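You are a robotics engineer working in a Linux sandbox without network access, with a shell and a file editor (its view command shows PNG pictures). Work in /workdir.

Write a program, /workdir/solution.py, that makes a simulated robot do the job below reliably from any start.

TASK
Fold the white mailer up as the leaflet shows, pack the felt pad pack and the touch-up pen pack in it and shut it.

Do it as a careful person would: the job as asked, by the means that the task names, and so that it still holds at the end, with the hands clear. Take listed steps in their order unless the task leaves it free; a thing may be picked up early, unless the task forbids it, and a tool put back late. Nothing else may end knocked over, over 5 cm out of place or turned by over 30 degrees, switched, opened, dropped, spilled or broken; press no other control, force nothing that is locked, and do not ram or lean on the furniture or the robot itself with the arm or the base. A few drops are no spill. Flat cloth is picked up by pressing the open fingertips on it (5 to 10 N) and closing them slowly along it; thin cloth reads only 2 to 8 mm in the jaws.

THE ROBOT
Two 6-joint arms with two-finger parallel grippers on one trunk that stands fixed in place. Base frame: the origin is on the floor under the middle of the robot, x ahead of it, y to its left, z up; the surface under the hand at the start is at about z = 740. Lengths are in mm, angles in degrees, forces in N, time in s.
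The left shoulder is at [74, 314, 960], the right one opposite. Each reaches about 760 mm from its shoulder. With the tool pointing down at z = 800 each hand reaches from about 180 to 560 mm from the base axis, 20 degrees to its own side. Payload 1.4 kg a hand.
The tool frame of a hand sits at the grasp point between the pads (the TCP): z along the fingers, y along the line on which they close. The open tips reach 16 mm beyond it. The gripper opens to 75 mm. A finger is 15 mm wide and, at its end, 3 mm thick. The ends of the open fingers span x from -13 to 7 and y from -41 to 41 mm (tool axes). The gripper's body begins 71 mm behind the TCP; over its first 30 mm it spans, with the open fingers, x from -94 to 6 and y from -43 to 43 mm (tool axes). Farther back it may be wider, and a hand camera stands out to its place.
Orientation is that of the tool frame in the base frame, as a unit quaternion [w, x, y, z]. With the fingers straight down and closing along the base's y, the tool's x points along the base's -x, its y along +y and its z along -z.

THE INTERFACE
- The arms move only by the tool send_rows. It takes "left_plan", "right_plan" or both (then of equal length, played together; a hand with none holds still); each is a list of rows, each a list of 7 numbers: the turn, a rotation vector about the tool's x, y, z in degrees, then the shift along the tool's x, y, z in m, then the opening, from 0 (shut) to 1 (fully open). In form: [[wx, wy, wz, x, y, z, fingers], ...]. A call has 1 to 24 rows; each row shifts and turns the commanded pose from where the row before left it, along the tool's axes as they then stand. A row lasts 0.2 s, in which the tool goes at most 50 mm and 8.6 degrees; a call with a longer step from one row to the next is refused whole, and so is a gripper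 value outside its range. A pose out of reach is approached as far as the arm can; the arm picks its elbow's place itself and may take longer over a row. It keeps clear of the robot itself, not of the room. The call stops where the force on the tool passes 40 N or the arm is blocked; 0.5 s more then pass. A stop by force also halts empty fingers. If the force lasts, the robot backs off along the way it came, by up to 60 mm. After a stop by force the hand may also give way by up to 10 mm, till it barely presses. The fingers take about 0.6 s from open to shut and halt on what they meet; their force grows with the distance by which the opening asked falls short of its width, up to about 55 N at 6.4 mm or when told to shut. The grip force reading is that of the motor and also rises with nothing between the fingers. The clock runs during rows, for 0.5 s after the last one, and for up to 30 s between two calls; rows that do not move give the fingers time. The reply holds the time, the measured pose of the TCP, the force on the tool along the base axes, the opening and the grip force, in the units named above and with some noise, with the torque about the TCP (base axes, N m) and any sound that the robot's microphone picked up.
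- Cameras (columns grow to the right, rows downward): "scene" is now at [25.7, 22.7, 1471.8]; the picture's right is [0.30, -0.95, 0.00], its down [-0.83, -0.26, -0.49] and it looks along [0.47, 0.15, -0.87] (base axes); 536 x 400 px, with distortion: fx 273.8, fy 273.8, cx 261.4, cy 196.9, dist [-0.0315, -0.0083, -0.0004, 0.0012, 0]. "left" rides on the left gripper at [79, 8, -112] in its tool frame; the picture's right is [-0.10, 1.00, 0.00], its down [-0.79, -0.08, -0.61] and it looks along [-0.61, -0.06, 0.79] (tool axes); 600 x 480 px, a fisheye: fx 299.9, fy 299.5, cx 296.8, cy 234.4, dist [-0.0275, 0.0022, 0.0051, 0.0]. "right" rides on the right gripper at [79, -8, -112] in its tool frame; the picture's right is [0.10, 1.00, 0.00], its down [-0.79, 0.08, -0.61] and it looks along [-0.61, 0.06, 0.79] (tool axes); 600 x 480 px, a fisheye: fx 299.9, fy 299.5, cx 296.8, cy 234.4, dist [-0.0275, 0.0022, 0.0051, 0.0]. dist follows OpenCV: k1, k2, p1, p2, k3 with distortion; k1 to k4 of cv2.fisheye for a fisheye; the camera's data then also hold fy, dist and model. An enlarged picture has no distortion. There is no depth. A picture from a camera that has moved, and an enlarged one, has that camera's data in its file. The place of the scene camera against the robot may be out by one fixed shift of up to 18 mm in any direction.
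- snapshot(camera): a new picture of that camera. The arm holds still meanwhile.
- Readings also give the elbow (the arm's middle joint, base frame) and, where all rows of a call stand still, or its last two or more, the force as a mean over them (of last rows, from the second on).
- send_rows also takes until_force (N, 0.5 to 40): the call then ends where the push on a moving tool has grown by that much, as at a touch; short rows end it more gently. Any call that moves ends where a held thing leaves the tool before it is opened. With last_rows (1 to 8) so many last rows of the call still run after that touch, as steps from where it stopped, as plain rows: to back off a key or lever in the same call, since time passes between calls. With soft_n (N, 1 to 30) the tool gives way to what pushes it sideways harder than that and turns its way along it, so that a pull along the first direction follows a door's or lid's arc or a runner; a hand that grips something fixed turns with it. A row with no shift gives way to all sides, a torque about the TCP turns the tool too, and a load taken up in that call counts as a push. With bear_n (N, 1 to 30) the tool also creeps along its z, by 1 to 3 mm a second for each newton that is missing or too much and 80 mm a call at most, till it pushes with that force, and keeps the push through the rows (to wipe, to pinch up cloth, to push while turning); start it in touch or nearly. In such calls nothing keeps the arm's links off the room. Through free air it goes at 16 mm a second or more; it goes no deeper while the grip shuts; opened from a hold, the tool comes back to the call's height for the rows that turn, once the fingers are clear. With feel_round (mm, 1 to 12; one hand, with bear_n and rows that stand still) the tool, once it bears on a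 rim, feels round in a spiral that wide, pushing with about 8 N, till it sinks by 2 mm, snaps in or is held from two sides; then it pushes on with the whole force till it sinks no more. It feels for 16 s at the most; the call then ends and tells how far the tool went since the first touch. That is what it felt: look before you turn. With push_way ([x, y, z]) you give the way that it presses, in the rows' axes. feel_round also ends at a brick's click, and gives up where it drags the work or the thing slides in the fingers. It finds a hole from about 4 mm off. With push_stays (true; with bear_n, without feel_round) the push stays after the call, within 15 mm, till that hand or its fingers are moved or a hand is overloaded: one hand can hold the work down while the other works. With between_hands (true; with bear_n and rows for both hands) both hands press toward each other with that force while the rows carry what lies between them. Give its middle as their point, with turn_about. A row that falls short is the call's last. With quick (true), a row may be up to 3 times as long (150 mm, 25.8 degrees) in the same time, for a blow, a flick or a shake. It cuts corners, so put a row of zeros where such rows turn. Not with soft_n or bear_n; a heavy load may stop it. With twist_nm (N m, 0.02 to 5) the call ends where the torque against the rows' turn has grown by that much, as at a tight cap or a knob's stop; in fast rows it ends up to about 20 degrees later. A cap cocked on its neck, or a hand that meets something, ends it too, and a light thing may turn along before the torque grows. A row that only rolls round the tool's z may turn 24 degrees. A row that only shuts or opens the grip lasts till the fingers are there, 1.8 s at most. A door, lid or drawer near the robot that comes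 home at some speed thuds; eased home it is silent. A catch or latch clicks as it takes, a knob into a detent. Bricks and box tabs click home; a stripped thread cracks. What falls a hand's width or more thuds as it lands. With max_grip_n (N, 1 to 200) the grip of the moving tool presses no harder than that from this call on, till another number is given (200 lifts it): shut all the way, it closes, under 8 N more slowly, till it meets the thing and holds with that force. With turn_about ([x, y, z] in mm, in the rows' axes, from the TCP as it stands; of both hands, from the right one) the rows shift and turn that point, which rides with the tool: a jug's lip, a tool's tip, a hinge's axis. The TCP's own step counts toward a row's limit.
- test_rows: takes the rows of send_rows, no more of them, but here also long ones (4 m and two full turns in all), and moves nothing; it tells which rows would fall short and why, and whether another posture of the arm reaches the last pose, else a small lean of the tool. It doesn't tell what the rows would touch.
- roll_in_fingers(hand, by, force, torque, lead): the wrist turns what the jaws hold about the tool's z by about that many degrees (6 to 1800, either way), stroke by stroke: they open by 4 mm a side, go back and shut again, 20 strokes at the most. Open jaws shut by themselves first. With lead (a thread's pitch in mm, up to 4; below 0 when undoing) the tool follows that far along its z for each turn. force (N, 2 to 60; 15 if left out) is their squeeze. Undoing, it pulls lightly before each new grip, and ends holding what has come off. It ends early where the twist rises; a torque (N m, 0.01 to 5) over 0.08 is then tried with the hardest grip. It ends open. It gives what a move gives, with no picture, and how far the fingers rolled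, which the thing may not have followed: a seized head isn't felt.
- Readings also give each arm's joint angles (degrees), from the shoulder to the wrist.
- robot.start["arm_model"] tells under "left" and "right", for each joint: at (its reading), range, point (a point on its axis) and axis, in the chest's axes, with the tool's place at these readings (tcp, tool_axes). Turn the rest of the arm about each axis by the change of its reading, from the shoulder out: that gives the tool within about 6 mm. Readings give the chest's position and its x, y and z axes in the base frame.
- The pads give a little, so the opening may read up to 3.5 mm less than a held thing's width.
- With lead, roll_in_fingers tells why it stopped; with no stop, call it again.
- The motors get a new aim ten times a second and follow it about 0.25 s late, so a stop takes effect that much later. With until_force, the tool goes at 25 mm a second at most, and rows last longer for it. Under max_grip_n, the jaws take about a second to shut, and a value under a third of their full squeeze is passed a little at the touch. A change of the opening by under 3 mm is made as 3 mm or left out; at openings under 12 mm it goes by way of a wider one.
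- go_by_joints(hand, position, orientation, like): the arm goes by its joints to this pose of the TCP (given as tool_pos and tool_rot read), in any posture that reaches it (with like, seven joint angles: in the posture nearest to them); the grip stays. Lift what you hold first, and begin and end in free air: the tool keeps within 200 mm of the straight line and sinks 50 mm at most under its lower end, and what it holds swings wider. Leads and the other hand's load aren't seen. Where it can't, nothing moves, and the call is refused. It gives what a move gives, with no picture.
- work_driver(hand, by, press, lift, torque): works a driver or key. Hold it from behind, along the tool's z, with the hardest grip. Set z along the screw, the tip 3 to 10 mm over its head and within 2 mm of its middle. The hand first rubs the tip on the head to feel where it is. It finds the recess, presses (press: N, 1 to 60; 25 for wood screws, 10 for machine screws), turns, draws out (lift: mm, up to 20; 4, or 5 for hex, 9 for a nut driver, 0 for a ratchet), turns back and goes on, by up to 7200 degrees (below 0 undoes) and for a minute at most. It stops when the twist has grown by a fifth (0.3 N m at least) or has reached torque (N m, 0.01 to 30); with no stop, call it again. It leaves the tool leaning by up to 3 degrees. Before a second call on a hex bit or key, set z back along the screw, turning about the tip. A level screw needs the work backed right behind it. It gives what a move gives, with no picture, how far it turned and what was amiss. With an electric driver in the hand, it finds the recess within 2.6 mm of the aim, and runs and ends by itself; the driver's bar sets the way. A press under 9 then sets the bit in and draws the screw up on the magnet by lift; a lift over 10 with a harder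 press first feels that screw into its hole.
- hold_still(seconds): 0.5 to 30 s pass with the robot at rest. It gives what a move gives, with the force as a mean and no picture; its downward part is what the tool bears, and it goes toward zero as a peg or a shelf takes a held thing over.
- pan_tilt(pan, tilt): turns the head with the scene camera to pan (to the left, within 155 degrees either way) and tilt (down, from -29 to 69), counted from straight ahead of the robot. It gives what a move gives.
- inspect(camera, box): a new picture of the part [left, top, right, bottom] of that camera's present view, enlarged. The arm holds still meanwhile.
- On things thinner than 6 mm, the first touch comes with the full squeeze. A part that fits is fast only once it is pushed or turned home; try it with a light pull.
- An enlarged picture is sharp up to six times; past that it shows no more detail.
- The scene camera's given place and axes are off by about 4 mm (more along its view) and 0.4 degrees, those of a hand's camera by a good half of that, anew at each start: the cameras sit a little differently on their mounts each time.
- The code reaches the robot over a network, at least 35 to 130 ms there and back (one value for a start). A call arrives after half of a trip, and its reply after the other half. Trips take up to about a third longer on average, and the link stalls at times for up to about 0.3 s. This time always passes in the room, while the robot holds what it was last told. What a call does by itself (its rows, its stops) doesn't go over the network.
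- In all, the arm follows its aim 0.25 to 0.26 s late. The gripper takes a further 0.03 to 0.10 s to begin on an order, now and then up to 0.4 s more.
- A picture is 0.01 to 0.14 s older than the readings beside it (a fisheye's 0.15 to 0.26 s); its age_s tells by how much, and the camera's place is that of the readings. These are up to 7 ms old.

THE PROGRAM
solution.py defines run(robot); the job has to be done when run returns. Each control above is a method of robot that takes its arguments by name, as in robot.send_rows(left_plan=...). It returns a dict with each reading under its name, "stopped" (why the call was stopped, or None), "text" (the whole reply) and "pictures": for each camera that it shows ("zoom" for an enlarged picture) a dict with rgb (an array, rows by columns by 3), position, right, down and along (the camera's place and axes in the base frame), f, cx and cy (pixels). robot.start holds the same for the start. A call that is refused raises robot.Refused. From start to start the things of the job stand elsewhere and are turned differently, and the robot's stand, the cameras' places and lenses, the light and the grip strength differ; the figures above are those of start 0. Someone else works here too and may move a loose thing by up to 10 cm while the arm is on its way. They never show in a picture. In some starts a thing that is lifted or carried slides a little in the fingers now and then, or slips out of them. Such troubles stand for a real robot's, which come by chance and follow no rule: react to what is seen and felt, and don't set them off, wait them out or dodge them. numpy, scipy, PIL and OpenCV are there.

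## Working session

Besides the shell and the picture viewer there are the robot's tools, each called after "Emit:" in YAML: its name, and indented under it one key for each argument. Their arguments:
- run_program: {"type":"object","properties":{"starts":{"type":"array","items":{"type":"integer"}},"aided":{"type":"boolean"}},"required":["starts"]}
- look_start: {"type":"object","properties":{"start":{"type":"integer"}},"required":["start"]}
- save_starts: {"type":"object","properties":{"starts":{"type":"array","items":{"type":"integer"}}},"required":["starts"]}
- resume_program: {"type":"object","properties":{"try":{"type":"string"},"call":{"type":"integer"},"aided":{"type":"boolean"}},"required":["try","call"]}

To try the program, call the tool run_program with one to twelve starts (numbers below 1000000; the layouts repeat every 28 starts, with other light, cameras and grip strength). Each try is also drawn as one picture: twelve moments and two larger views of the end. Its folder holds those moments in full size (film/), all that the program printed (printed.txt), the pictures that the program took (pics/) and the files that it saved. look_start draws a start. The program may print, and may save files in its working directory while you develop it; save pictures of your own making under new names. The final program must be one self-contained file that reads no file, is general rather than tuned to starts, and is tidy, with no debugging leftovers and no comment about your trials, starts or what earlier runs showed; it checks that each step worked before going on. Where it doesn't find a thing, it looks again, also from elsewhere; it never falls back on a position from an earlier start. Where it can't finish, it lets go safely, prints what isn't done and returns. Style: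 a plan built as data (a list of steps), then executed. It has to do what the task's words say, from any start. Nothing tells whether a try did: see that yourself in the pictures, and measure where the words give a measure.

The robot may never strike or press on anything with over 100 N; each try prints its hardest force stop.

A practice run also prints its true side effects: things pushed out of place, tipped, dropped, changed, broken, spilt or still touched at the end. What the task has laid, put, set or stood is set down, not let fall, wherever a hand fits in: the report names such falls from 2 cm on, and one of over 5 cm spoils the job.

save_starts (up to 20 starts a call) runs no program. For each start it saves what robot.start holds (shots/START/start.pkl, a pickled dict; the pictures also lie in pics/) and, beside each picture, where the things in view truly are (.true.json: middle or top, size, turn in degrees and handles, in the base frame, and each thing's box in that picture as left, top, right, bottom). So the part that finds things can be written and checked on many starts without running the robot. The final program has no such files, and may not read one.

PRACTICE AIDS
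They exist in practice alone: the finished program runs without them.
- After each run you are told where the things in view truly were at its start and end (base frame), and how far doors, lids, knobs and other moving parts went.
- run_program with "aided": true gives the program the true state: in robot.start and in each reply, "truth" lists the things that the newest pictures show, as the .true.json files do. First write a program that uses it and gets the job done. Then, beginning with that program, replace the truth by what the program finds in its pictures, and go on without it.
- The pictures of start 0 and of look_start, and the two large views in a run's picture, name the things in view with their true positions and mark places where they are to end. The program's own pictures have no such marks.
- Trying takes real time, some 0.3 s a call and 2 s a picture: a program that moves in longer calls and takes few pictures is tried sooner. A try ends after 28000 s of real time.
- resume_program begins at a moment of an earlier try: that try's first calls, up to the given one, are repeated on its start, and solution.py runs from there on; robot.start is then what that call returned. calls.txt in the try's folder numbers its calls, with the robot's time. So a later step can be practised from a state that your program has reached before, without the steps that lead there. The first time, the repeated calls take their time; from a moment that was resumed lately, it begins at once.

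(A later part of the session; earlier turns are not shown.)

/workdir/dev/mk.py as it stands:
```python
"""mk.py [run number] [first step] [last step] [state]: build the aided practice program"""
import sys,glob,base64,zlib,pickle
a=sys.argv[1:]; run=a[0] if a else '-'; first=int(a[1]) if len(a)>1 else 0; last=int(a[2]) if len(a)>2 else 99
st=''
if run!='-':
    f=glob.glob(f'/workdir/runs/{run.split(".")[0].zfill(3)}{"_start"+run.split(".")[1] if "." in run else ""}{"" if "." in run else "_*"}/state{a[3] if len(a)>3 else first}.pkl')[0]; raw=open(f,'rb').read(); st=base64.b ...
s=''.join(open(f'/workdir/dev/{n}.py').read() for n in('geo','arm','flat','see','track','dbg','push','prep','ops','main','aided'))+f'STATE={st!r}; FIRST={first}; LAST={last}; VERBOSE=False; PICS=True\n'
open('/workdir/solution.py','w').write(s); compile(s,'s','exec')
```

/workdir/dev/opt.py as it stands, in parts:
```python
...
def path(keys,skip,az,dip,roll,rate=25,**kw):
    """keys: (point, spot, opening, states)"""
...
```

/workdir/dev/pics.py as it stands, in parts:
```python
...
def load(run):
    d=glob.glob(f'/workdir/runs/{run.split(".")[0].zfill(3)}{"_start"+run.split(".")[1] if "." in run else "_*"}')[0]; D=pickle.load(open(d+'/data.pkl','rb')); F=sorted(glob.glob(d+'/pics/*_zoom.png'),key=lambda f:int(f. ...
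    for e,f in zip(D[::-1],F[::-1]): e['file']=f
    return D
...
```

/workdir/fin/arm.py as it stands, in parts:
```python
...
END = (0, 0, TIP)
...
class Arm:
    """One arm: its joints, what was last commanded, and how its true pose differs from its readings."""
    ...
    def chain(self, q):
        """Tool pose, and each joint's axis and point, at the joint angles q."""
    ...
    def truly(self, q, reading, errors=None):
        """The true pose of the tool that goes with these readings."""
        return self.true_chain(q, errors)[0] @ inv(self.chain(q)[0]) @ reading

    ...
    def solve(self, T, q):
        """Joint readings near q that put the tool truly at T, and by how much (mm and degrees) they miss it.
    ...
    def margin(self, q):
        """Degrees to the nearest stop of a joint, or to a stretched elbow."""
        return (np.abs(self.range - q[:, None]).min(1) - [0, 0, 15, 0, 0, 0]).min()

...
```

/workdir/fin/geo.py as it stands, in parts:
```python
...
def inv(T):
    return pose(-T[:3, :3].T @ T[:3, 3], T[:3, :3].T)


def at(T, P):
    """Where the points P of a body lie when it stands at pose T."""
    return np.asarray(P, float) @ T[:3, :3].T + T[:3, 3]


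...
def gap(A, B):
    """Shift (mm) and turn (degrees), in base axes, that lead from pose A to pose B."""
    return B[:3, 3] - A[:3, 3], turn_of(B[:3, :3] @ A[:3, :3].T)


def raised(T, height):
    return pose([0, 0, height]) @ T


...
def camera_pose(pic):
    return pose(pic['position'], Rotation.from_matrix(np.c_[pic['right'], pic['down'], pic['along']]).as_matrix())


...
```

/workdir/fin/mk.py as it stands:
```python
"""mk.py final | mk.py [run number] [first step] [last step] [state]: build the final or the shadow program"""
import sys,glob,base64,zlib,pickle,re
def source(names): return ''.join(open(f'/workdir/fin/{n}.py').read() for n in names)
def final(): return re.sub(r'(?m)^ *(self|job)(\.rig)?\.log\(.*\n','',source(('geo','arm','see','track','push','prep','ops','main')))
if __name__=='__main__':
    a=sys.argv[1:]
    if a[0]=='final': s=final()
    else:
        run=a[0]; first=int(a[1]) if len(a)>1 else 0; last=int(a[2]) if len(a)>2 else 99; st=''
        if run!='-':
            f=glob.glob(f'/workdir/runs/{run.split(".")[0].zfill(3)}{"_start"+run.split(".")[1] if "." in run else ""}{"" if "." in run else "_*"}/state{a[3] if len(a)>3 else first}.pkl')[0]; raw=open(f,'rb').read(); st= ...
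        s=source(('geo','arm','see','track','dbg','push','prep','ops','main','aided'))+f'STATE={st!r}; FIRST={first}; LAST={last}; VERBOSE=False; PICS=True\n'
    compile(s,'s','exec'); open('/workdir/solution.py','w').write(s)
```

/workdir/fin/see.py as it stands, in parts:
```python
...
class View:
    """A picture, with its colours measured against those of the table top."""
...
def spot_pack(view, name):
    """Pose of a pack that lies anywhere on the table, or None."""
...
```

```bash
cd /workdir; sed -n 1,200p fin/ops.py
```

```text
# ---------------------------------------------------------------- folding and packing
MIRROR = np.diag([1., -1, 1, 1])
BACK_CREASE = np.array([51.5, 0, 0])
# Where the fingertips set a pack down: x, y, z, how far from its middle they hold it, and their lean away from the lid.
BERTHS = {'felt pad pack': (17, 43, 16, 20, 16), 'pen pack': (-16, 20, 22, 24, 9)}
# The folds of a side whose tab has clicked home.
LOCKED = {'outer': 90, 'top': 81, 'inner': 98, 'front ear': 90, 'back ear': 90}
# Where the fingertips hold the card down: x, y, their azimuth, dip and roll, and their opening.
HOLDS = {'back wall': (103, -10, (-88, 46, 0), 0), 'rear of floor': (22, 52, (-88, 46, 0), 0),
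         'side of floor': (-5, 76, (-81, 42, 15), 0), 'flap': (0, 165, (-90, 46, 0), 70),
         'tray': (-5, 24, (-60, 52, 0), 0)}
# At these angles of an ear: the azimuth, dip and roll that keep the hand off the wing and the walls.
EAR_TURNS = {'front': ([-30, 30, 90, 150, 176], [-60, -70, -80, -99, -102], [48, 48, 48, 37, 34.5], [0, 0, 0, -3, -12]),
             'back': ([-35, 60, 90, 120, 176], [-42, -70, -70, -70, -52], [32, 32, 32, 28, 24], [-92] * 5)}


def swung(panel, deg, point):
    """Where a point of the flat blank gets to when this panel's crease is folded."""
    return at(hinge(*PANELS[panel][1:3], deg), point)


class Job(Bench):
    """Poses and forces are written for the left hand, in the mailer's frame; the right hand mirrors them."""

    def __init__(self, robot):
        super().__init__(robot)
        self.holds = {self.left: None, self.right: None}
        self.folds, self.loose, self.locked, self.packed = dict.fromkeys(PANELS, 0.), {}, set(), set()

    # ---- how the mailer stands
    def slack(self):
        """The creases that may give a little while others are worked on."""
        folds = self.folds
        walls = [wall for wall in ('front', 'back') if folds[wall] > 20 and len(self.locked) < 2]
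        flaps = [f'{side} {wall} ear' for side in HANDS for wall in walls]
        if folds['back'] > 42:
            flaps += ['left wing', 'right wing', 'lid']
        tuck = ['tuck'] if folds['tuck'] > 30 or 'lid' in self.holds.values() else []
        return walls + [name for name in flaps if folds[name] < 60] + tuck

    def look(self, **loose):
        """See where the mailer lies and how far its creases are folded."""
        self.box, self.folds = self.eyes.mailer(self.box, self.folds, self.slack(), loose or self.loose)

    def lock(self, side):
        """Note that a side's tab sits in its slot, which fixes the folds there."""
        self.locked.add(side)
        self.loose = {}
        self.folds.update({f'{side} {name}': angle for name, angle in LOCKED.items()})
        if len(self.locked) == 2:
            self.folds.update(front=89.5, back=89.5)

    def see_packs(self):
        view = self.eyes.zoom(at(self.box, CUBE * [150, 230, 120]))
        self.packed = {name for name in PACKS if shows_in_tray(view, self.box, name)}
        self.log(str(self.packed))

    def frame(self, panel, folds=()):
        """A panel's pose in the mailer's frame, with these folds in place of the ones seen."""
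        return panel_poses(np.eye(4), {**self.folds, **dict(folds)})[panel]

    def flap_height(self, side):
        return at(self.frame(side + ' inner'), [0, 213 if side == 'left' else -213, 0])[2]

    def is_shut(self):
        """Whether the lid lies level, with the tuck inside the front wall."""
        return self.folds['lid'] >= 86 and at(self.frame('tuck'), [240, 0, 0])[0] > -54

    # ---- moving about the mailer and holding it
    def way(self, arm, point, R, spot=END, push=(0, 0, 0), grip=None):
        """The waypoint at which this spot of the hand lies at this point."""
        M = MIRROR if arm.side < 0 else np.eye(4)
        return self.box @ M @ tips_at(point, R, spot) @ M, grip, list((self.box @ M)[:3, :3] @ push)

    def sweep(self, arm, way, start, end, force, most, stride=18):
        """Push a panel round its crease, never far ahead of it, and the harder the more the fingertip lags."""
        angles = np.arange(start - 10, end + 20, 2.)
        tips = np.array([at(way(a)[0], END) for a in angles])
        reached, tired = start, 0
        while reached < end - 3 and tired < 3:
            aim = min(reached + stride, end + 4)
            self.go(arm, (way(aim)[0], way(aim - 10, force=force)[2]), speed=7, rest=1)
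            before, reached = reached, angles[np.linalg.norm(tips - at(arm.now, END), axis=1).argmin()]
            tired += force >= most and reached < before + 4
            force = np.clip(force + np.clip(.13 * (aim - reached), -1, 2), 1, most)

    def stand_by(self, arm):
        return self.way(arm, [-60, 230, 130], tool(-60, 55))

    def leave(self, arm, opening=None, rise=12):
        """Let go, draw the hand back along its fingers and take it to the side of the mailer."""
        self.go(arm, [0, 0, 0], opening, speed=14)
        T = raised(arm.goal, rise)
        _, y, z = at(inv(self.box) @ T, END)
        clear = 150 if self.folds['lid'] > 15 else 105
        back = np.clip(min((clear - z) / -T[2, 2], 240 - y * arm.side), 0, 130)
        self.go(arm, T, T @ pose([0, 0, -back]), speed=14)
        self.go(arm, self.stand_by(arm), speed=25)
        self.rig.anchor(arm)
        self.holds[arm] = None

    def leave_holds(self):
        for arm in self.holds:
            if self.holds[arm]:
                self.leave(arm)

    def withdraw(self, arm):
        """Set down what is in a hand, or take it off whatever it touches."""
        if arm in self.taken and arm.width > 15:
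            self.put_back(arm)
        elif self.calibrations > 1 and np.linalg.norm(at(arm.now, END) - self.box[:3, 3]) < 270:
            self.leave(arm, max(30, arm.width + 12) if arm.grip < arm.width - 1.5 else None)
        elif at(arm.now, END)[2] < TABLE + 40:
            self.go(arm, [0, 0, 0], raised(arm.goal, 60), speed=14)
        self.holds[arm] = None

    def recover(self):
        """After a mishap, free both hands: first the one that was at work, unless the other is in its way."""
        busy = sorted(self.holds, key=lambda arm: bool(self.holds[arm]))
        for arm in busy * 2:
            if arm in busy:
                with contextlib.suppress(Trouble, self.rig.robot.Refused):
                    self.withdraw(arm)
                    busy.remove(arm)
        if self.calibrations > 1:
            self.look()

    def press(self, arm, name):
        """Hold the card down with the fingertips, and see where it then lies."""
        other = self.other(arm)
        for each in (arm, other) if name == 'tray' else (arm,):
            if self.holds[each]:
                self.leave(each)
        x, y, angles, opening = HOLDS[name]
        R = tool(*angles)
        T, _, push = self.way(arm, [x, y, CARD / 2], R, lowest(R, opening), (0, 0, -24))
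        self.holds[arm] = name
        self.go(arm, (raised(T, 25) @ pose([0, 0, -100]), opening), raised(T, 25))
        self.go(arm, T, push, speed=8, rest=1)
        self.log('held')
        if name != 'back wall':
            self.folds['floor'] = 0
        if self.holds[other]:
            self.leave(other)
        self.look()

    def hold(self, arm, name):
        """Hold the mailer down. If it has been pushed off its place, draw it back under the fingertips."""
        if self.holds[arm] != name:
            self.press(arm, name)
        for _ in range(3):
            off = gap(self.box, self.place)[0]
            if name == 'flap' or np.linalg.norm(off) < 14:
                return
            push = list(arm.push)
            self.go(arm, [0, 0, -8], (pose(off) @ arm.goal, list(2.5 * unit(off) - 8 * Z)), speed=5, rest=2)
            moved = (at(arm.now, END) - at(arm.goal, END)) * (X + Y)
            self.go(arm, (pose(moved) @ arm.goal, [0, 0, -8]), push, rest=1)
            self.box = pose(off + moved) @ self.box
            self.log('drawn')
            self.look()

    def hold_wall(self, arm):
        """Pinch the front wall."""
        def wall(y, z, opening, force=0.):
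            return self.way(arm, [-51.5, y, z], tool(-90, 31), (6, 0, TIP), (0, 0, -force), opening)
        if self.holds[self.other(arm)]:
            self.let_go(self.other(arm))
            self.look()
        if self.holds[arm] != 'front wall':
            self.holds[arm] = 'front wall'
            self.go(arm, wall(150, 120, 24), wall(90, 85, 24), wall(52, 46, 24), speed=14)
            self.go(arm, wall(52, 46, 0), wall(52, 46, 0, 3), rest=3, max_grip_n=40)
            self.log('hold')
            self.look()

    def hold_lid(self, arm):
        """Pinch the upright lid just over its crease."""
        def lid(y, height, opening, force=0., azimuth=-90, dip=26):
            F = self.frame('lid')
            R = F[:3, :3] @ rot(Y, 90) @ tool(azimuth, dip)
            return self.way(arm, at(F, [109.5 + height, y, 0]), R, (6, 0, TIP), (0, 0, -force), opening)
        if self.holds[arm] != 'lid':
            self.travel({each: self.way(each, [-20, 200, 150], tool(-80, 45))[0] for each in self.holds})
            self.holds[arm] = 'lid'
            self.go(arm, self.way(arm, [-10, 175, 125], tool(-80, 38)), lid(150, 56, 50, azimuth=-83, dip=32),
                    lid(110, 40, 50, azimuth=-86, dip=29), lid(64, 22, 44), speed=16)
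            self.go(arm, lid(64, 22, 0), lid(64, 22, 0, 4), rest=3, max_grip_n=45)
            self.log('hold')
            self.look()

    def let_go(self, arm):
        """Open the fingers that pinch the lid or the front wall, and draw them back."""
        opening, back, swing = (44, 85, 6 * arm.side) if self.holds[arm] == 'lid' else (24, 70, 0)
        self.holds[arm] = None
        self.go(arm, [0, 0, 0], opening, speed=14)
        self.go(arm, slid(arm.goal @ pose([0, 0, -back]), [0, 0, swing]), speed=14)
```

```bash
cd /workdir; sed -n 200,446p fin/ops.py
```

```text
    # ---- the front and the back wall
    def tilt_floor(self, arm):
        """Push the front edge toward the back crease till it rises: the floor stays a little tilted."""
        R = rot(Y, -6 - 2 * self.tries) @ tool(-90, 62)
        spot = lowest(R, OPENING)

        def tip(x, z, push=(0, 0, 0)):
            return self.way(arm, [x, 45, z], R, spot, push, OPENING)

        def edge(a, force, radius=160.5):
            x, _, z = at(hinge(BACK_CREASE, Y, a), [51.5 - radius, 0, -1.4])
            return tip(x, z, rot(Y, a) @ [force, 0, min(1, a / 10)])
        self.go(arm, tip(-120, 70), tip(-119, 9), rest=2)
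        self.sight(arm)
        self.press(self.other(arm), 'back wall')
        self.go(arm, tip(-113, -1.4), [0, 0, -7], speed=4, rest=1)
        self.go(arm, tip(-109, -1.4, (12, 0, -7)), speed=1, rest=1)
        self.log('pushed', arm)
        for a in (0, 1, 2, 4):
            self.go(arm, edge(a, 8.5), speed=7, rest=1)
        self.log('edge', arm)
        self.go(arm, *[edge(a, 8.5) for a in (6, 10, 16, 22, 27)], speed=7)
        self.log('V', True)
        self.go(arm, edge(20, 6), edge(12, 6), edge(9, 0, 172), speed=7)
        self.log('off', True)

    def front_way(self, arm, a, radius=46, force=0., lean=None, opening=40):
        """The front fingertip on the outside of the front wall, when that stands at this angle."""
        lean = np.interp(a, [95, 125], [25, 5]) if lean is None else lean
        return self.way(arm, swung('front', a, [-51.5 - radius, 62, -1.5]), rot(Y, -lean) @ tool(-90, 62),
                        (6, -opening / 2, TIP), rot(Y, a) @ [0, 0, force], opening)

    def raise_front(self, arm):
        """Tilt the floor about the back crease, pinch the front wall and keep it up while the floor goes down."""
        def ramp(tilt, radius, opening=56, z=0):
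            point = at(hinge(BACK_CREASE, Y, tilt), [51.5 - radius, 55, z - 1.5])
            return self.way(arm, point, rot(Y, -30) @ tool(-90, 62), (6, -opening / 2, TIP), grip=opening)

        def pinch(a, tilt, force=0.):
            point = at(hinge(BACK_CREASE, Y, tilt), [-51.5, 55, 0]) + rot(Y, a) @ [-36, 0, 0]
            return self.way(arm, point, rot(Y, a - 90) @ tool(-90, 62), (6, 0, TIP), (0, 0, -force), 0)
        self.travel({each: self.stand_by(each)[0] for each in self.holds})
        juts = self.box[0, 3] - self.edge < 97
        if self.folds['back'] + self.folds['floor'] < 8 and not juts:
            self.tilt_floor(arm)
        else:
            self.press(self.other(arm), 'back wall')
            self.go(arm, ramp(7, 190, z=90))
        under = -4 if juts else 2
        self.go(arm, ramp(7, 176), ramp(under, 172 - under), ramp(under + .2, 154), speed=6)
        self.log('in')
        self.go(arm, *[ramp(a, *along(a, [5, 30, 58], [151, 148, 139], [56, 44, 16])) for a in (*range(5, 54, 8), 58)],
                speed=8, rest=2)
        self.go(arm, pinch(59, 59), speed=4, rest=4)
        self.log('pinch', True)
        self.go(arm, *[pinch(a, a) for a in (70, 80, 88)], speed=8, rest=10)
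        self.log('V', True)
        self.go(arm, pinch(75, 75), pinch(60, 60), pinch(60, 48), speed=9)
        self.leave(self.other(arm))
        self.go(arm, *[pinch(60, tilt, 2) for tilt in range(40, -1, -10)], speed=9, rest=1)
        self.go(arm, *[pinch(a, 0, 3) for a in (70, 80, 90, 100, 106)], speed=6, rest=1)
        self.log('up', True)
        self.press(self.other(arm), 'rear of floor')
        self.go(arm, self.front_way(arm, 100, 40, lean=-10, opening=20),
                *[self.front_way(arm, a) for a in range(90, 39, -10)], speed=8)
        self.leave(arm)

    def push_front(self, arm):
        """Card springs back, so a wall is first laid almost onto the floor and kept there a while."""
        front = functools.partial(self.front_way, arm)
        self.hold(self.other(arm), 'rear of floor')
        start, end = self.folds['front'] - 14, 152
        self.go(arm, front(start + 15, 125), front(start, 80), front(start))
        self.go(arm, *[front(a, force=np.interp(a, [start, 100, 136, end], [0, 3, 3.5, 7]))
                       for a in np.linspace(start, end, 12)], speed=6, rest=3)
        self.log('front', True)
        self.rig.dwell(30)
        self.log('front')
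        self.go(arm, *map(front, np.linspace(end, 60, 10)), speed=8)
        self.leave(arm)

    def push_back(self, arm, hold, end):
        """The same for the back wall, with the fingers laid behind the lid."""
        def peg(a, force=0., y=None):
            y = y or np.interp(a, [35, 70], [98, 68])
            radius = np.interp(a, [60, 100, 140], [110, 105, 48])
            azimuth, dip, below = along(a, [10, 90, 165], [-65, -85, -75], [24, 24, 35],
                                        [9 + (122 - min(y, 98)) * .8, 8, 8])
            R = tool(azimuth + max(y - 98, 0) / 5, dip, -90)
            return self.way(arm, swung('back', a, [51.5 + radius, y, -below]), R, END, rot(Y, -a) @ [0, 0, force], 0)
        self.hold(self.other(arm), hold)
        start = max(self.folds['back'] - 14, 18)
        self.go(arm, self.way(arm, [30, 200, 110], tool(-75, 45, -45), grip=0), raised(peg(start + 20, y=185)[0], 10),
                peg(start, y=160))
        self.go(arm, peg(start), speed=12)
        self.log('under')
        self.go(arm, *[peg(a, 1.5) for a in np.linspace(start, end, 14)], speed=11, rest=2)
        self.log('back', True)
        if end > 140:
            self.go(arm, peg(end, 6), rest=2)
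        self.rig.dwell(30 if end > 140 else 10)
        self.log('back')
        self.go(arm, *map(peg, np.linspace(end, .4 * end - 2, 10)), speed=12)
        self.leave(arm, rise=0)

    def spread_wing(self, arm):
        """A wing that leans in would catch the side flap, so pinch it and twist it back."""
        def wing(a, opening=0):
            point = at(self.frame('left wing', {'left wing': a}), [176, 117, 0])
            return self.way(arm, point, rot(Z, a) @ tool(-90, 54), grip=opening)
        self.hold(self.other(arm), 'flap' if self.holds[self.other(arm)] == 'flap' else 'tray')
        start = self.folds[arm.name + ' wing']
        self.go(arm, (wing(start)[0] @ pose([0, 0, -65]), 44))
        self.go(arm, wing(start, 44), wing(start), speed=12, rest=2, max_grip_n=30)
        self.go(arm, *map(wing, np.linspace(start, -17 - 6 * self.tries, 5)), speed=5, rest=5)
        self.log('spread', True)
        self.go(arm, wing(0), speed=5)
        self.leave(arm, 44)

    # ---- the ears
    def fold_ear(self, arm, wall):
        """Lay an ear against the inside of its wall, from where it springs back to square."""
        end = 1 if wall == 'back' else -1

        def ear(a, radius=37., force=0.):
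            x, y, _ = swung(wall, self.folds[wall], swung(f'left {wall} ear', a, [end * 67.5, 89.5 + radius, -7]))
            R = tool(*along(a, *EAR_TURNS[wall]))
            return self.way(arm, [x, y, 16], R, END, rot(Z, end * a) @ [-end * force, 0, 0], 0)
        self.hold(self.other(arm), 'tray')
        start = self.folds[f'{arm.name} {wall} ear'] - 20
        self.go(arm, (ear(start, 70)[0] @ pose([0, 0, -80]), 0))
        self.go(arm, ear(start, 70), ear(start), speed=10, rest=1)
        self.log('at')
        self.go(arm, *[ear(a, force=1.5 + self.tries) for a in np.linspace(start, 180, 11)], speed=8, rest=3)
        self.log('ear', True)
        self.rig.dwell(1 + 10 * self.tries)
        self.go(arm, *map(ear, range(160, 59, -20)), speed=10)
        self.log('off')
        self.leave(arm)

    def square_wall(self, arm, wall):
        """Pinch an ear and press it down onto the floor, which stands its wall upright."""
        end, dip, follow = (1, 41, 1) if wall == 'back' else (-1, 66, -.5)

        def ear(a, opening=0, force=0., short=0.):
            F = self.frame(f'left {wall} ear', {wall: a, f'left {wall} ear': 96})
            R = rot(Y, follow * (93 - a)) @ tool(0, dip)
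            return self.way(arm, at(F, [end * 84, 119, 0]) - short * R[:, 2], R, END, (0, 0, -force), opening)
        self.leave_holds()
        start, above = self.folds[wall], self.way(arm, [-60, 150, 130], tool(-25, 58))[0]
        self.go(arm, (above, 34), ear(start, 34, short=65))
        self.go(arm, ear(start, 34), ear(start), speed=10, rest=3, max_grip_n=25)
        self.log('pinched', True)
        self.go(arm, *[ear(a, force=5) for a in np.linspace(start, 93, 4)], ear(93, force=11 + 3 * self.tries),
                speed=4, rest=4)
        self.log('pressed', True)
        self.rig.dwell(3 + 10 * self.tries)
        self.go(arm, ear(90), ear(90, 30), ear(90, 30, short=65), speed=10)
        self.go(arm, above, self.stand_by(arm), max_grip_n=200)

    # ---- the side walls
    def flap_way(self, arm, y, z, lean, opening=0, finger=0, force=(0, 0), x=-8):
        """finger: 1 for the outer fingertip, -1 for the inner one, 0 for the middle between them."""
        spot = (6, finger * opening / 2, TIP)
        return self.way(arm, [x, y, z], rot(X, -lean) @ tool(0, 64), spot, (0, *force), opening)

    def lift_flap(self, arm):
        """Push a side flap's edge toward its creases and carry it up, so that it stays off the table."""
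        tips = functools.partial(self.flap_way, arm)

        def edge(y, z, force=(0, 0)):
            return tips(y, z, (18, 10, 26)[self.tries % 3], OPENING, 1, force, -25)

        def bent(a, force=9.5):
            _, y, z = rot(X, a) @ [0, 61, -1.4]
            return edge(152 + y, z, (rot(X, .85 * a) @ [0, -force, 0])[1:])
        self.hold(self.other(arm), 'tray')
        self.go(arm, tips(215, 120, 20), edge(228, 50))
        self.go(arm, edge(222, 10), rest=1)
        self.go(arm, edge(218, -1.4), edge(218, -1.4, (0, -6)), speed=4, rest=2)
        self.go(arm, edge(213, -1.4, (-10, -6)), speed=2, rest=3)
        self.go(arm, edge(213, -1.4, (-10, -16)), rest=2)
        self.log('touch', arm)
        self.go(arm, edge(213, -1.4, (-9.5, -1)), rest=2)
        for a in (0, 4, 8, 12):
            self.go(arm, bent(a), speed=5, rest=1)
        self.log('edge', arm)
        self.go(arm, *map(bent, (18, 24, 30)), speed=5, rest=6)
        self.go(arm, *map(bent, range(36, 67, 6)), edge(165, 54, (-5, -2)), speed=5, rest=3)
        self.log('lifted', arm)
        self.go(arm, bent(60, 0), bent(48, 0), edge(225, 50), speed=6)
        self.go(arm, edge(262, 62), tips(262, 62, 30), speed=14)

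    def roll_flap(self, arm):
        """Push the outer wall up and keep it there with the outer finger while the inner one curls the flap down
        inside. Then pinch both walls, rock the inner one upright and press its tab into the slot."""
        tips = functools.partial(self.flap_way, arm)

        def peg(a):
            radius, inward = along(a, [6, 30, 50], [161, 153, 140], [3, 1.5, 0])
            _, y, z = swung('left outer', a, [0, radius, 0])
            return tips(y, z, 58, force=(rot(X, a) @ [0, -inward, 2])[1:])
        self.hold(self.other(arm), 'tray')
        self.go(arm, tips(245, 45, 30), tips(228, 9, 58), tips(185, 5, 58), speed=12)
        self.go(arm, tips(163, 3, 58, force=(-4, -1.5)), speed=6, rest=2)
        self.log('under')
        self.go(arm, *map(peg, (8, 14, 20, 26)), speed=4, rest=1)
        self.log('26')
        self.go(arm, *map(peg, range(31, 88, 8)), speed=7, rest=2)
        self.log('up', True)
        self.go(arm, tips(102, 46, 58, 16, 1, (-2, 0)), tips(98, 46, 56, 28, 1, (-2, 0)),
                tips(97, 46, 48, 48, 1, (-2, 0)), speed=4, rest=1)
        self.log('open', True)
        self.go(arm, tips(55, 72, 28, 51, -1, (-1.5, -2)), tips(53, 59, 14, 52, -1, (0, -3)), speed=5, rest=1)
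        self.log('over', True)
        self.go(arm, tips(53, 46, 10, 48, -1, (0, -3)), tips(58, 32, 6, 39, -1, (0, -2)),
                tips(68, 22, 3, 27, -1, (0, -1)), speed=4, rest=1)
        self.log('down', True)
        self.go(arm, tips(86, 22, 0), rest=2, max_grip_n=25)
        self.log('pinch')
        for lean, pull in ((12, 4), (18, 6), (24, 8), (24, 10)):
            if arm.width > 15.5 or lean > 12:
                self.go(arm, tips(88, 25, lean, force=(0, pull)), rest=2)
                self.log('rock')
            self.go(arm, tips(89, 24, 0, force=(0, pull)), rest=3)
            self.log('pull')
            if arm.width < 12:
                break
        self.rig.heard.clear()
        for lean, force, grip in ((0, 16, 25), (0, 24, 25), (-8, 20, 45), (-14, 24, 45), (0, 28, 45)):
            self.go(arm, tips(88, 22, lean, force=(0, -force)), rest=3, max_grip_n=grip)
            self.log('push')
            if 'click' in self.rig.heard:
                self.lock(arm.name)
                break
        self.go(arm, [0, 0, 0])
        self.go(arm, tips(89, 20, 0, 30), tips(89, 85, 0, 30), speed=10, rest=1)
        self.leave(arm)
        if self.tries and arm.name not in self.locked:
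            # A tab that is home already does not click again, but only then does the wall stay upright.
            self.look()
            if self.folds[arm.name + ' outer'] > 86:
                self.lock(arm.name)

    # ---- the packs
    def pack_in(self, name, arm):
```

```bash
cd /workdir; grep -h "out of reach" runs/1[0-3]*/log.txt runs/09*/log.txt 2>/dev/null | sed -E "s/.*'(left|right) hand out of reach[^:]*: //" | cut -c1-110 | sort | uniq -c | sort -rn | head -30; sed -n 340,346p runs/136_start72/calls.txt | cut -c1-600
```

```text
      2 'row 1 (row 1: the arm would meet the other arm; short by 4.0 mm and 2.0 degrees)'} None
      2 'row 1 (row 1: the arm would meet the other arm; short by 4.0 mm and 1.0 degrees)'} None
      2 'row 1 (row 1: the arm would meet the other arm; short by 3.0 mm and 1.0 degrees)'} None
      1 'row 6 (row 6: the arm would meet the other arm; short by 14.0 mm and 0.0 degrees'} None
      1 'row 4 (row 4: the arm would meet the other arm; short by 8.0 mm and 2.0 degrees)'} None
      1 'row 4 (row 4: the arm would meet the other arm; short by 11.0 mm and 3.0 degrees'} None
      1 'row 1 (row 1: the arm would meet the other arm; short by 7.0 mm and 1.0 degrees)'} None
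      1 'row 1 (row 1: the arm would meet the other arm; short by 3.0 mm and 1.0 degrees)', 'heard': 'click'} None
      1 'row 1 (row 1: the arm would meet the other arm; short by 12.0 mm and 0.0 degrees'} None
      1 "row 2 (row 2: the arm would meet the robot's body; short by 3.0 mm and 0.0 degre"} None
      1 "row 11 (row 11: the arm would meet the robot's body; short by 16.0 mm and 5.0 de"} None
      1 "row 11 (row 11: the arm would meet the robot's body; short by 13.0 mm and 4.0 de"} None
      1 "row 1 (row 1: the arm would meet the robot's body; short by 8.0 mm and 1.0 degre"} None
      1 "row 1 (row 1: the arm can't take that pose from this posture; short by 0.0 mm an"} None
340 759.2 s send_rows
341 760.7 s send_rows
342 762.3 s send_rows
343 763.1 s send_rows
344 763.1 s inspect
345 765.1 s send_rows
346 767.2 s send_rows
```

```bash
cd /workdir; ps aux --sort=-%cpu | head -5 | cut -c1-160; ls -la --time-style=full-iso runs/136_start72/ | cut -c24- | head -20; ls -la --time-style=full-iso runs/136_start68/ | cut -c24-| head; ls -ld --time-style=full-iso runs/133* | cut -c24-
```

```text
USER       PID %CPU %MEM    VSZ   RSS TTY      STAT START   TIME COMMAND
root         1  0.3  0.3  69108 15604 ?        S<Ll Dec27   5:33 /process_api --firecracker-init --addr 0.0.0.0:2024 --max-ws-buffer-size 32768 --block-local-co
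root     22157  0.2  0.0      0     0 ?        I    Dec28   0:24 [kdamond.0]
root     22156  0.0  0.0      0     0 ?        I    Dec28   0:01 [kworker/1:0-cgroup_pidlist_destroy]

ent    4096 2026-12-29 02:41:21.693911564 +0000 .
ent    4096 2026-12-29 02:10:45.657834123 +0000 ..
ent   10232 1970-01-01 00:00:00.000000000 +0000 calls.txt
ent   74036 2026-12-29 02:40:43.537909954 +0000 data.pkl
ent    4096 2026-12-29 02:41:21.641911561 +0000 film
ent 1265754 1970-01-01 00:00:00.000000000 +0000 film.png
ent   13522 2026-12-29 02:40:51.991350482 +0000 log.txt
ent   12288 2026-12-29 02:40:43.490391762 +0000 pics
ent     813 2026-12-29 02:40:51.991350482 +0000 printed.txt
ent  112700 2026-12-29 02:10:45.664183757 +0000 solution.py
ent    4038 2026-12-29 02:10:46.385777453 +0000 state0.pkl
ent  220534 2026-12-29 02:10:52.961079156 +0000 state1.pkl
ent  234021 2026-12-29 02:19:55.317578319 +0000 state10.pkl
ent  234001 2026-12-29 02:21:37.534367650 +0000 state11.pkl
ent  234031 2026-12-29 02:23:58.842375592 +0000 state12.pkl
ent  234041 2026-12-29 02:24:46.536340095 +0000 state13.pkl
ent  234070 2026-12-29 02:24:46.537397576 +0000 state14.pkl
ent  234047 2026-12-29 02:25:58.845872640 +0000 state15.pkl
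ent  234046 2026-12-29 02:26:50.760269647 +0000 state16.pkl

ent    4096 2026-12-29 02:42:56.277915553 +0000 .
ent    4096 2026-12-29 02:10:45.657834123 +0000 ..
ent   11075 1970-01-01 00:00:00.000000000 +0000 calls.txt
ent   80968 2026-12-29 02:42:23.221636085 +0000 data.pkl
ent    4096 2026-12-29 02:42:56.237915551 +0000 film
ent 1224959 1970-01-01 00:00:00.000000000 +0000 film.png
ent   12749 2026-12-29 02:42:26.194643871 +0000 log.txt
ent   12288 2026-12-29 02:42:23.205137373 +0000 pics
ent     144 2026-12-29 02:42:26.194643871 +0000 printed.txt
t 4096 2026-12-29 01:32:05.329736255 +0000 runs/133_start68
t 4096 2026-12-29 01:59:29.909805621 +0000 runs/133_start69
t 4096 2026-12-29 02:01:39.225811075 +0000 runs/133_start70
t 4096 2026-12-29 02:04:41.497818763 +0000 runs/133_start71
t 4096 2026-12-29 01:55:24.101795253 +0000 runs/133_start72
t 4096 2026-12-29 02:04:06.561817290 +0000 runs/133_start73
```

```bash
cd /workdir; tail -62 runs/133_start72/calls.txt | head -40 | awk '{printf "%s:%s:%s  ", $1,$2,$4} END{print ""}'; ls runs/133_start72/pics | tail -24 | tr '\n' ' '; f=$(ls runs/133_start72/pics/*left.json | tail -1); cat $f | cut -c1-600; grep -n "lag" -B3 -A3 runs/136_start72/log.txt | sed -n 8,20p | cut -c1-150; sed -n 52,62p runs/136_start72/calls.txt | awk '{printf "%s:%s:%s  ", $1,$2,$4} END{print ""}'
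```

```text
415:928.4:send_rows  416:929.4:send_rows  417:930.5:hold_still  418:930.5:snapshot  419:932.6:send_rows  420:932.6:snapshot  421:934.7:send_rows  422:936.3:send_rows  423:938.3:send_rows  424:938.3:inspect  425:942.4:send_rows  426:942.4:inspect  427:942.4:snapshot  428:944.9:send_rows  429:945.9:send_rows  430:945.9:snapshot  431:948.0:send_rows  432:948.1:snapshot  433:950.1:send_rows  434:951.7:send_rows  435:953.9:send_rows  436:953.9:inspect  437:958.1:send_rows  438:958.3:inspect  439:958.4:snapshot  440:960.9:send_rows  441:961.8:send_rows  442:961.8:snapshot  443:963.9:send_rows  444:965.1:hold_still  445:965.1:snapshot  446:967.2:send_rows  447:968.7:send_rows  448:970.7:send_rows  449:970.7:inspect  450:975.0:send_rows  451:975.0:inspect  452:975.1:snapshot  453:977.6:send_rows  454:978.5:send_rows  
499_zoom.json 499_zoom.png 501_zoom.json 501_zoom.png 502_scene.json 502_scene.png 505_left.json 505_left.png 507_left.json 507_left.png 511_zoom.json 511_zoom.png 513_zoom.json 513_zoom.png 514_scene.json 514_scene.png 518_left.json 518_left.png 520_left.json 520_left.png 524_zoom.json 524_zoom.png 525_zoom.json 525_zoom.png {"position": [267.2, 443.4, 875.0], "right": [0.127, 0.99, 0.0612], "down": [0.5155, -0.1186, 0.8487], "along": [0.8475, -0.0763, -0.5254], "f": 299.9, "cx": 296.8, "cy": 234.4, "fy": 299.5, "dist": [-0.0275, 0.0022, 0.0051, 0.0], "model": "fisheye", "age_s": 0.184}
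25-  felt pad pack [ 415.1 -383.6] -2
--
29-  pen pack [322.3 290.7] 92
30-  55 seen [0. 0. 0.]:  | l[-55 282  77]w75
31-  57 still False:  | l[-55 283  32]w75
32:  58 lag [0.6 0.5 0.6]:  | l[-55 284   7]w54
33:  58 lag [0.6 0.5 0.6]:  | l[-55 284   7]w54
34-  59 gripped:  | l[-55 284   7]w27
35-  61 down:  | l[ 13 433   7]w27
36-  pen pack [417.4 424.3] 0
52:68.0:snapshot  53:71.5:send_rows  54:72.4:send_rows  55:72.5:snapshot  56:74.5:send_rows  57:74.5:snapshot  58:76.6:send_rows  59:80.4:send_rows  60:85.0:send_rows  61:86.5:send_rows  62:88.1:send_rows  
```

```bash
cd /workdir; for f in $(ls runs/133_start72/pics/*left.json | tail -14); do python -c "
import json,sys; d=json.load(open('$f')); print('$f'[-13:-5], d['position'], d['along'])"; done; for f in $(ls runs/133_start71/pics/*left.json | tail -2) $(ls runs/133_start73/pics/*left.json | tail -4); do python -c "
import json,sys; d=json.load(open('$f')); print('$f'[-20:-5], d['position'], d['along'])"; done; grep -n "def set_grip" -B2 -A3 old/final_e.py | head -3
```

```text
159_left [246.2, 196.6, 868.5] [0.8613, -0.4096, -0.3006]
163_left [382.6, 256.0, 898.7] [-0.0215, -0.8565, -0.5157]
454_left [265.5, 444.1, 917.8] [0.8493, -0.0774, -0.522]
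457_left [265.8, 444.2, 873.8] [0.8492, -0.0779, -0.5223]
468_left [264.0, 442.7, 918.3] [0.8505, -0.0747, -0.5206]
470_left [265.5, 444.0, 872.5] [0.8498, -0.0747, -0.5218]
480_left [266.3, 442.9, 917.0] [0.8485, -0.0738, -0.5241]
482_left [266.0, 443.4, 873.7] [0.8477, -0.0728, -0.5253]
492_left [266.8, 443.9, 917.5] [0.8494, -0.074, -0.5225]
495_left [266.0, 443.0, 874.1] [0.8489, -0.0749, -0.5233]
505_left [266.8, 444.1, 919.6] [0.8472, -0.0721, -0.5263]
507_left [266.6, 443.5, 874.9] [0.8467, -0.072, -0.5271]
518_left [266.1, 443.7, 919.6] [0.8478, -0.0759, -0.5249]
520_left [267.2, 443.4, 875.0] [0.8475, -0.0763, -0.5254]
1/pics/545_left [276.6, 428.5, 912.9] [0.83, -0.0927, -0.5499]
1/pics/547_left [275.1, 426.2, 868.3] [0.8305, -0.0959, -0.5487]
3/pics/477_left [270.6, 433.8, 912.8] [0.8494, -0.0505, -0.5254]
3/pics/479_left [269.3, 430.3, 868.2] [0.8496, -0.0528, -0.5247]
3/pics/488_left [257.1, 350.5, 912.8] [0.847, -0.0773, -0.5259]
3/pics/490_left [255.6, 348.2, 868.7] [0.8467, -0.0783, -0.5263]
1311-        return [grasp, *way[1:]]
1312-
1313:    def set_grip(self, arm, opening):
```

View /workdir/runs/133_start72/pics/520_left.png

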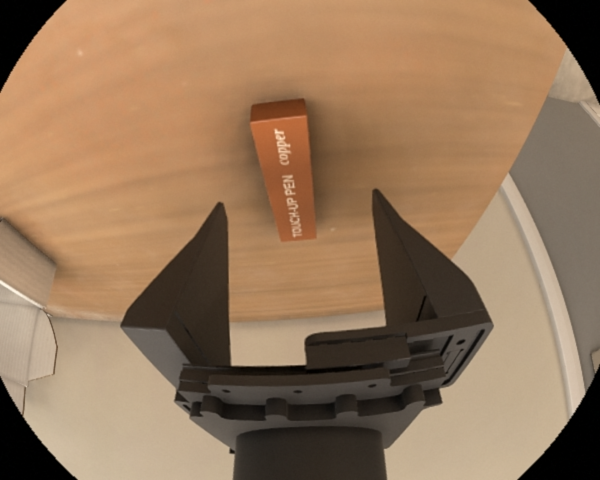

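```bash
cd /workdir/fin; sed -n 70,93p aided.py | cut -c1-260; cat > /tmp/c72.py <<'EOF'
import sys,pickle,json; sys.path.insert(0,'/workdir/fin')
import mk; exec(mk.final())
np.set_printoptions(precision=1,suppress=True,linewidth=170)
st=pickle.load(open('/workdir/runs/136_start72/state8.pkl','rb'))
print(st.keys())
EOF
python /tmp/c72.py
```

```text
    e=job.eyes
    return {'arms':{n:a.__dict__ for n,a in job.rig.arms.items()},'job':{k:v for k,v in job.__dict__.items() if k not in('rig','left','right','eyes','holds','taken')},
            'holds':{a.name:v for a,v in job.holds.items()},'eyes':e and ({k:v for k,v in e.whole.pic.items() if k!='rgb'},e.levelling,e.whole.wood,(np.nan_to_num(e.scenery)*15).round().astype('u1')),'calls':job.rig.calls}
def restore(robot,st):
    job=Job.__new__(Job); rig=job.rig=Rig.__new__(Rig); rig.robot=robot; rig.reply=robot.start; rig.arms={}; rig.heard=set(); rig.moved=[]
    for n,d in st['arms'].items(): rig.arms[n]=Arm.__new__(Arm); rig.arms[n].__dict__.update(d)
    job.left=rig.left=rig.arms['left']; job.right=rig.right=rig.arms['right']; job.__dict__.update({'taken':{},**st['job']}); rig.calls=st['calls']
    job.holds={a:st.get('holds',{}).get(n) for n,a in rig.arms.items()}
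    e=job.eyes=Eyes.__new__(Eyes); pic,e.levelling,wood,sc=st['eyes']; e.scenery=sc/np.float32(15); e.rig=rig; e.gaze=(0,60); e.whole=e.view({**pic,'rgb':np.full((400,536,3),200,'u1')},wood)
    return job
def run(robot):
    global JOB,AIDED
    AIDED='truth' in robot.start
    if STATE: job=restore(robot,pickle.loads(zlib.decompress(base64.b64decode(STATE))))
    else: job=Job(robot); job.true_folds={}
    JOB=job
    try:
        for k,step in list(enumerate(PLAN))[FIRST:LAST]:
            pickle.dump(dump(job),open(f'state{k}.pkl','wb')); job.step=k
            if not carry_out(job,step): print('NOT DONE',k,step.title); break
            if k==0: LOG.append(f'  edge {job.edge} leaflet {job.leaflet} place {job.place[:2,3]}')
        else: pickle.dump(dump(job),open(f'state{k+1}.pkl','wb'))
    finally: open('log.txt','w').write('\n'.join(LOG))
    print('end call',job.rig.calls,'looks off:',sum('OFF' in l for l in LOG),brief(job.true_folds or job.folds))
dict_keys(['arms', 'job', 'holds', 'eyes', 'calls'])
```

```bash
cd /workdir/fin; cat >> /tmp/c72.py <<'EOF'
a=Arm.__new__(Arm); a.__dict__.update(st['arms']['left']); print(a.errors, a.range.T)
for n in (454,457,518,520):
    d=json.load(open(f'/workdir/runs/133_start72/pics/{n}_left.json')); C=camera_pose(d); Rd=C@inv(a.mount)
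    q=least_squares(lambda q:np.concatenate(gap(a.chain(q)[0],Rd)),np.array([10.,40,100,0,80,0])).x
    T=a.truly(q,Rd); print(n,'q',q,'tip read',at(Rd,END),'true',at(T,END),'dip',np.degrees(np.arcsin(-T[2,2])).round(1),'margin',a.margin(q).round(1))
    img=cv2.cvtColor(cv2.imread(f'/workdir/runs/133_start72/pics/{n}_left.png'),4); P=spot_pack(View({**d,'rgb':img},T@a.mount),'pen pack'); print('  pack',P is not None and P[:3,3])
    q2,m=a.solve(raised(T,-26 if n in(457,520) else -70),q); print('  down q',q2,m)
print(st['job']['packs']['pen pack'][:3,3])
EOF
python /tmp/c72.py; grep -n "def spot_pack" -A32 see.py; grep -n "^PACKS" -A1 *.py
```

```text
dict_keys(['arms', 'job', 'holds', 'eyes', 'calls'])
[-0.2 -0.6 -0.4  0.3  0.8  1.7  0.   0.1  0.3  7.8 -7.2 -2.7] [[-148.  -88.    2.  -88.    2. -118.]
 [ 173.  118.  175.   88.  178.  118.]]
454 q [-23.7  15.3 120.2  25.   82.1 -24.3] tip read [385.3 434.6 825.8] true [389.  428.7 824.1] dip 69.7 margin 39.8
  pack [414.6 424.3 748.5]
  down q [-23.7  25.6 126.    9.1  82.1 -24.3] 0.003897589789680474
457 q [-23.7  21.4 124.1  15.   82.1 -24.3] tip read [385.5 434.6 781.7] true [389.9 429.  780.3] dip 69.6 margin 35.9
  pack [416.3 423.6 748.5]
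  down q [-23.7  25.7 125.8   9.2  82.1 -24.3] 0.007885849414768446
518 q [-23.3  15.2 120.1  25.2  82.6 -24.4] tip read [385.6 434.5 827.2] true [389.3 428.7 825.5] dip 69.8 margin 39.9
  pack [414.6 423.6 748.5]
  down q [-23.3  25.3 125.9   9.3  82.6 -24.4] 0.003867209985353373
520 q [-23.2  21.4 123.9  15.2  82.6 -24.3] tip read [386.7 434.2 782.5] true [390.9 428.6 781.1] dip 69.8 margin 36.1
  pack [416.7 423.6 748.5]
  down q [-23.2  25.6 125.5   9.4  82.6 -24.3] 0.007903811323049008
[417.6 424.3 748.5]
106:def spot_pack(view, name):
107-    """Pose of a pack that lies anywhere on the table, or None."""
108-    size, (body, colour) = PACKS[name], view.tint(name)
109-    corners, middle = CUBE * size, TABLE + size[2] / 2
110-
111-    def silhouette(yaw, slant=np.zeros(2)):
112-        P = corners @ rot(Z, yaw).T
113-        return [cv2.convexHull((P[:, :2] + P[:, 2:] * slant).astype('f4'))[:, 0]]
114-
115-    def filled(tint, step, *window):
116-        chart, x, y = view.from_above(tint, middle, step, *window)
117-        chart = closed(chart, int(8 / step) * 2 + 1)
118-        return chart - .6 * (1 - chart) * view.from_above(view.white, middle, step, *window)[0], x, y
119-    score, (x, y, yaw) = best_match(*filled(colour, 3.), silhouette, range(0, 180, 6), 15)
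120-    if score < .5:
121-        return None
122-    slant = ([x, y] - view.camera[:2, 3]) / (view.camera[2, 3] - middle)
123-    score, place = best_match(*filled(body, .7, (x - 90, x + 90), (y - 90, y + 90)), lambda a: silhouette(a, slant),
124-                              yaw + np.arange(-12, 12.1, 1.5), 9)
125-    return on_table(*place, middle) if score > .55 else None
126-
127-
128-def shows_in_tray(view, box, name):
129-    """Whether enough of this pack shows in the mailer's tray."""
130-    length, width, height = PACKS[name]
131-    colour = view.tint(name)[0] > .7 if name == 'pen pack' else view.b > 1.45 * view.grey() * (view.r + .02)
132-    x, y = np.arange(-45, 75.), np.arange(-90, 91.)
133-    uv = view.pixels(at(box, np.stack(np.broadcast_arrays(x[:, None], y, CARD / 2 + height), -1))).astype('f4')
134-    chart = cv2.remap(colour.astype('u1'), uv[..., 0], uv[..., 1], cv2.INTER_NEAREST)
135-    return opened(closed(chart, 5), 4).sum() >= .15 * length * width
136-
137-
138-def spot_table_edge(view):
see.py:7:PACKS = {'felt pad pack': np.array([75., 45, 17]), 'pen pack': np.array([115., 28, 17])}
see.py-8-
```

```bash
cd /workdir; grep -c go_by runs/133_start*/calls.txt runs/136*/calls.txt; grep -n go_by -B2 -A1 runs/133_start72/calls.txt runs/133_start73/calls.txt | cut -c5-80; grep -E "^    [0-9]+ " runs/136_start68/log.txt | cut -c1-200
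```

```text
runs/133_start68/calls.txt:1
runs/133_start69/calls.txt:2
runs/133_start70/calls.txt:0
runs/133_start71/calls.txt:0
runs/133_start72/calls.txt:0
runs/133_start73/calls.txt:2
runs/136_start68/calls.txt:2
runs/136_start72/calls.txt:6
/133_start73/calls.txt-521-521 1164.0 s send_rows
/133_start73/calls.txt-522-522 1166.2 s send_rows
/133_start73/calls.txt:523:523 1167.1 s go_by_joints
/133_start73/calls.txt-524-524 1168.1 s send_rows
/133_start73/calls.txt-525-525 1170.5 s send_rows
/133_start73/calls.txt-526-526 1172.6 s send_rows
/133_start73/calls.txt:527:527 1173.4 s go_by_joints
/133_start73/calls.txt-528-528 1173.5 s inspect
    352 {'heard': 'click'} None
    390 {'heard': 'click'} None
    499 {} stopped in row 4 (left hand): the held thing left the tool; the commanded pose is now the measured one
```

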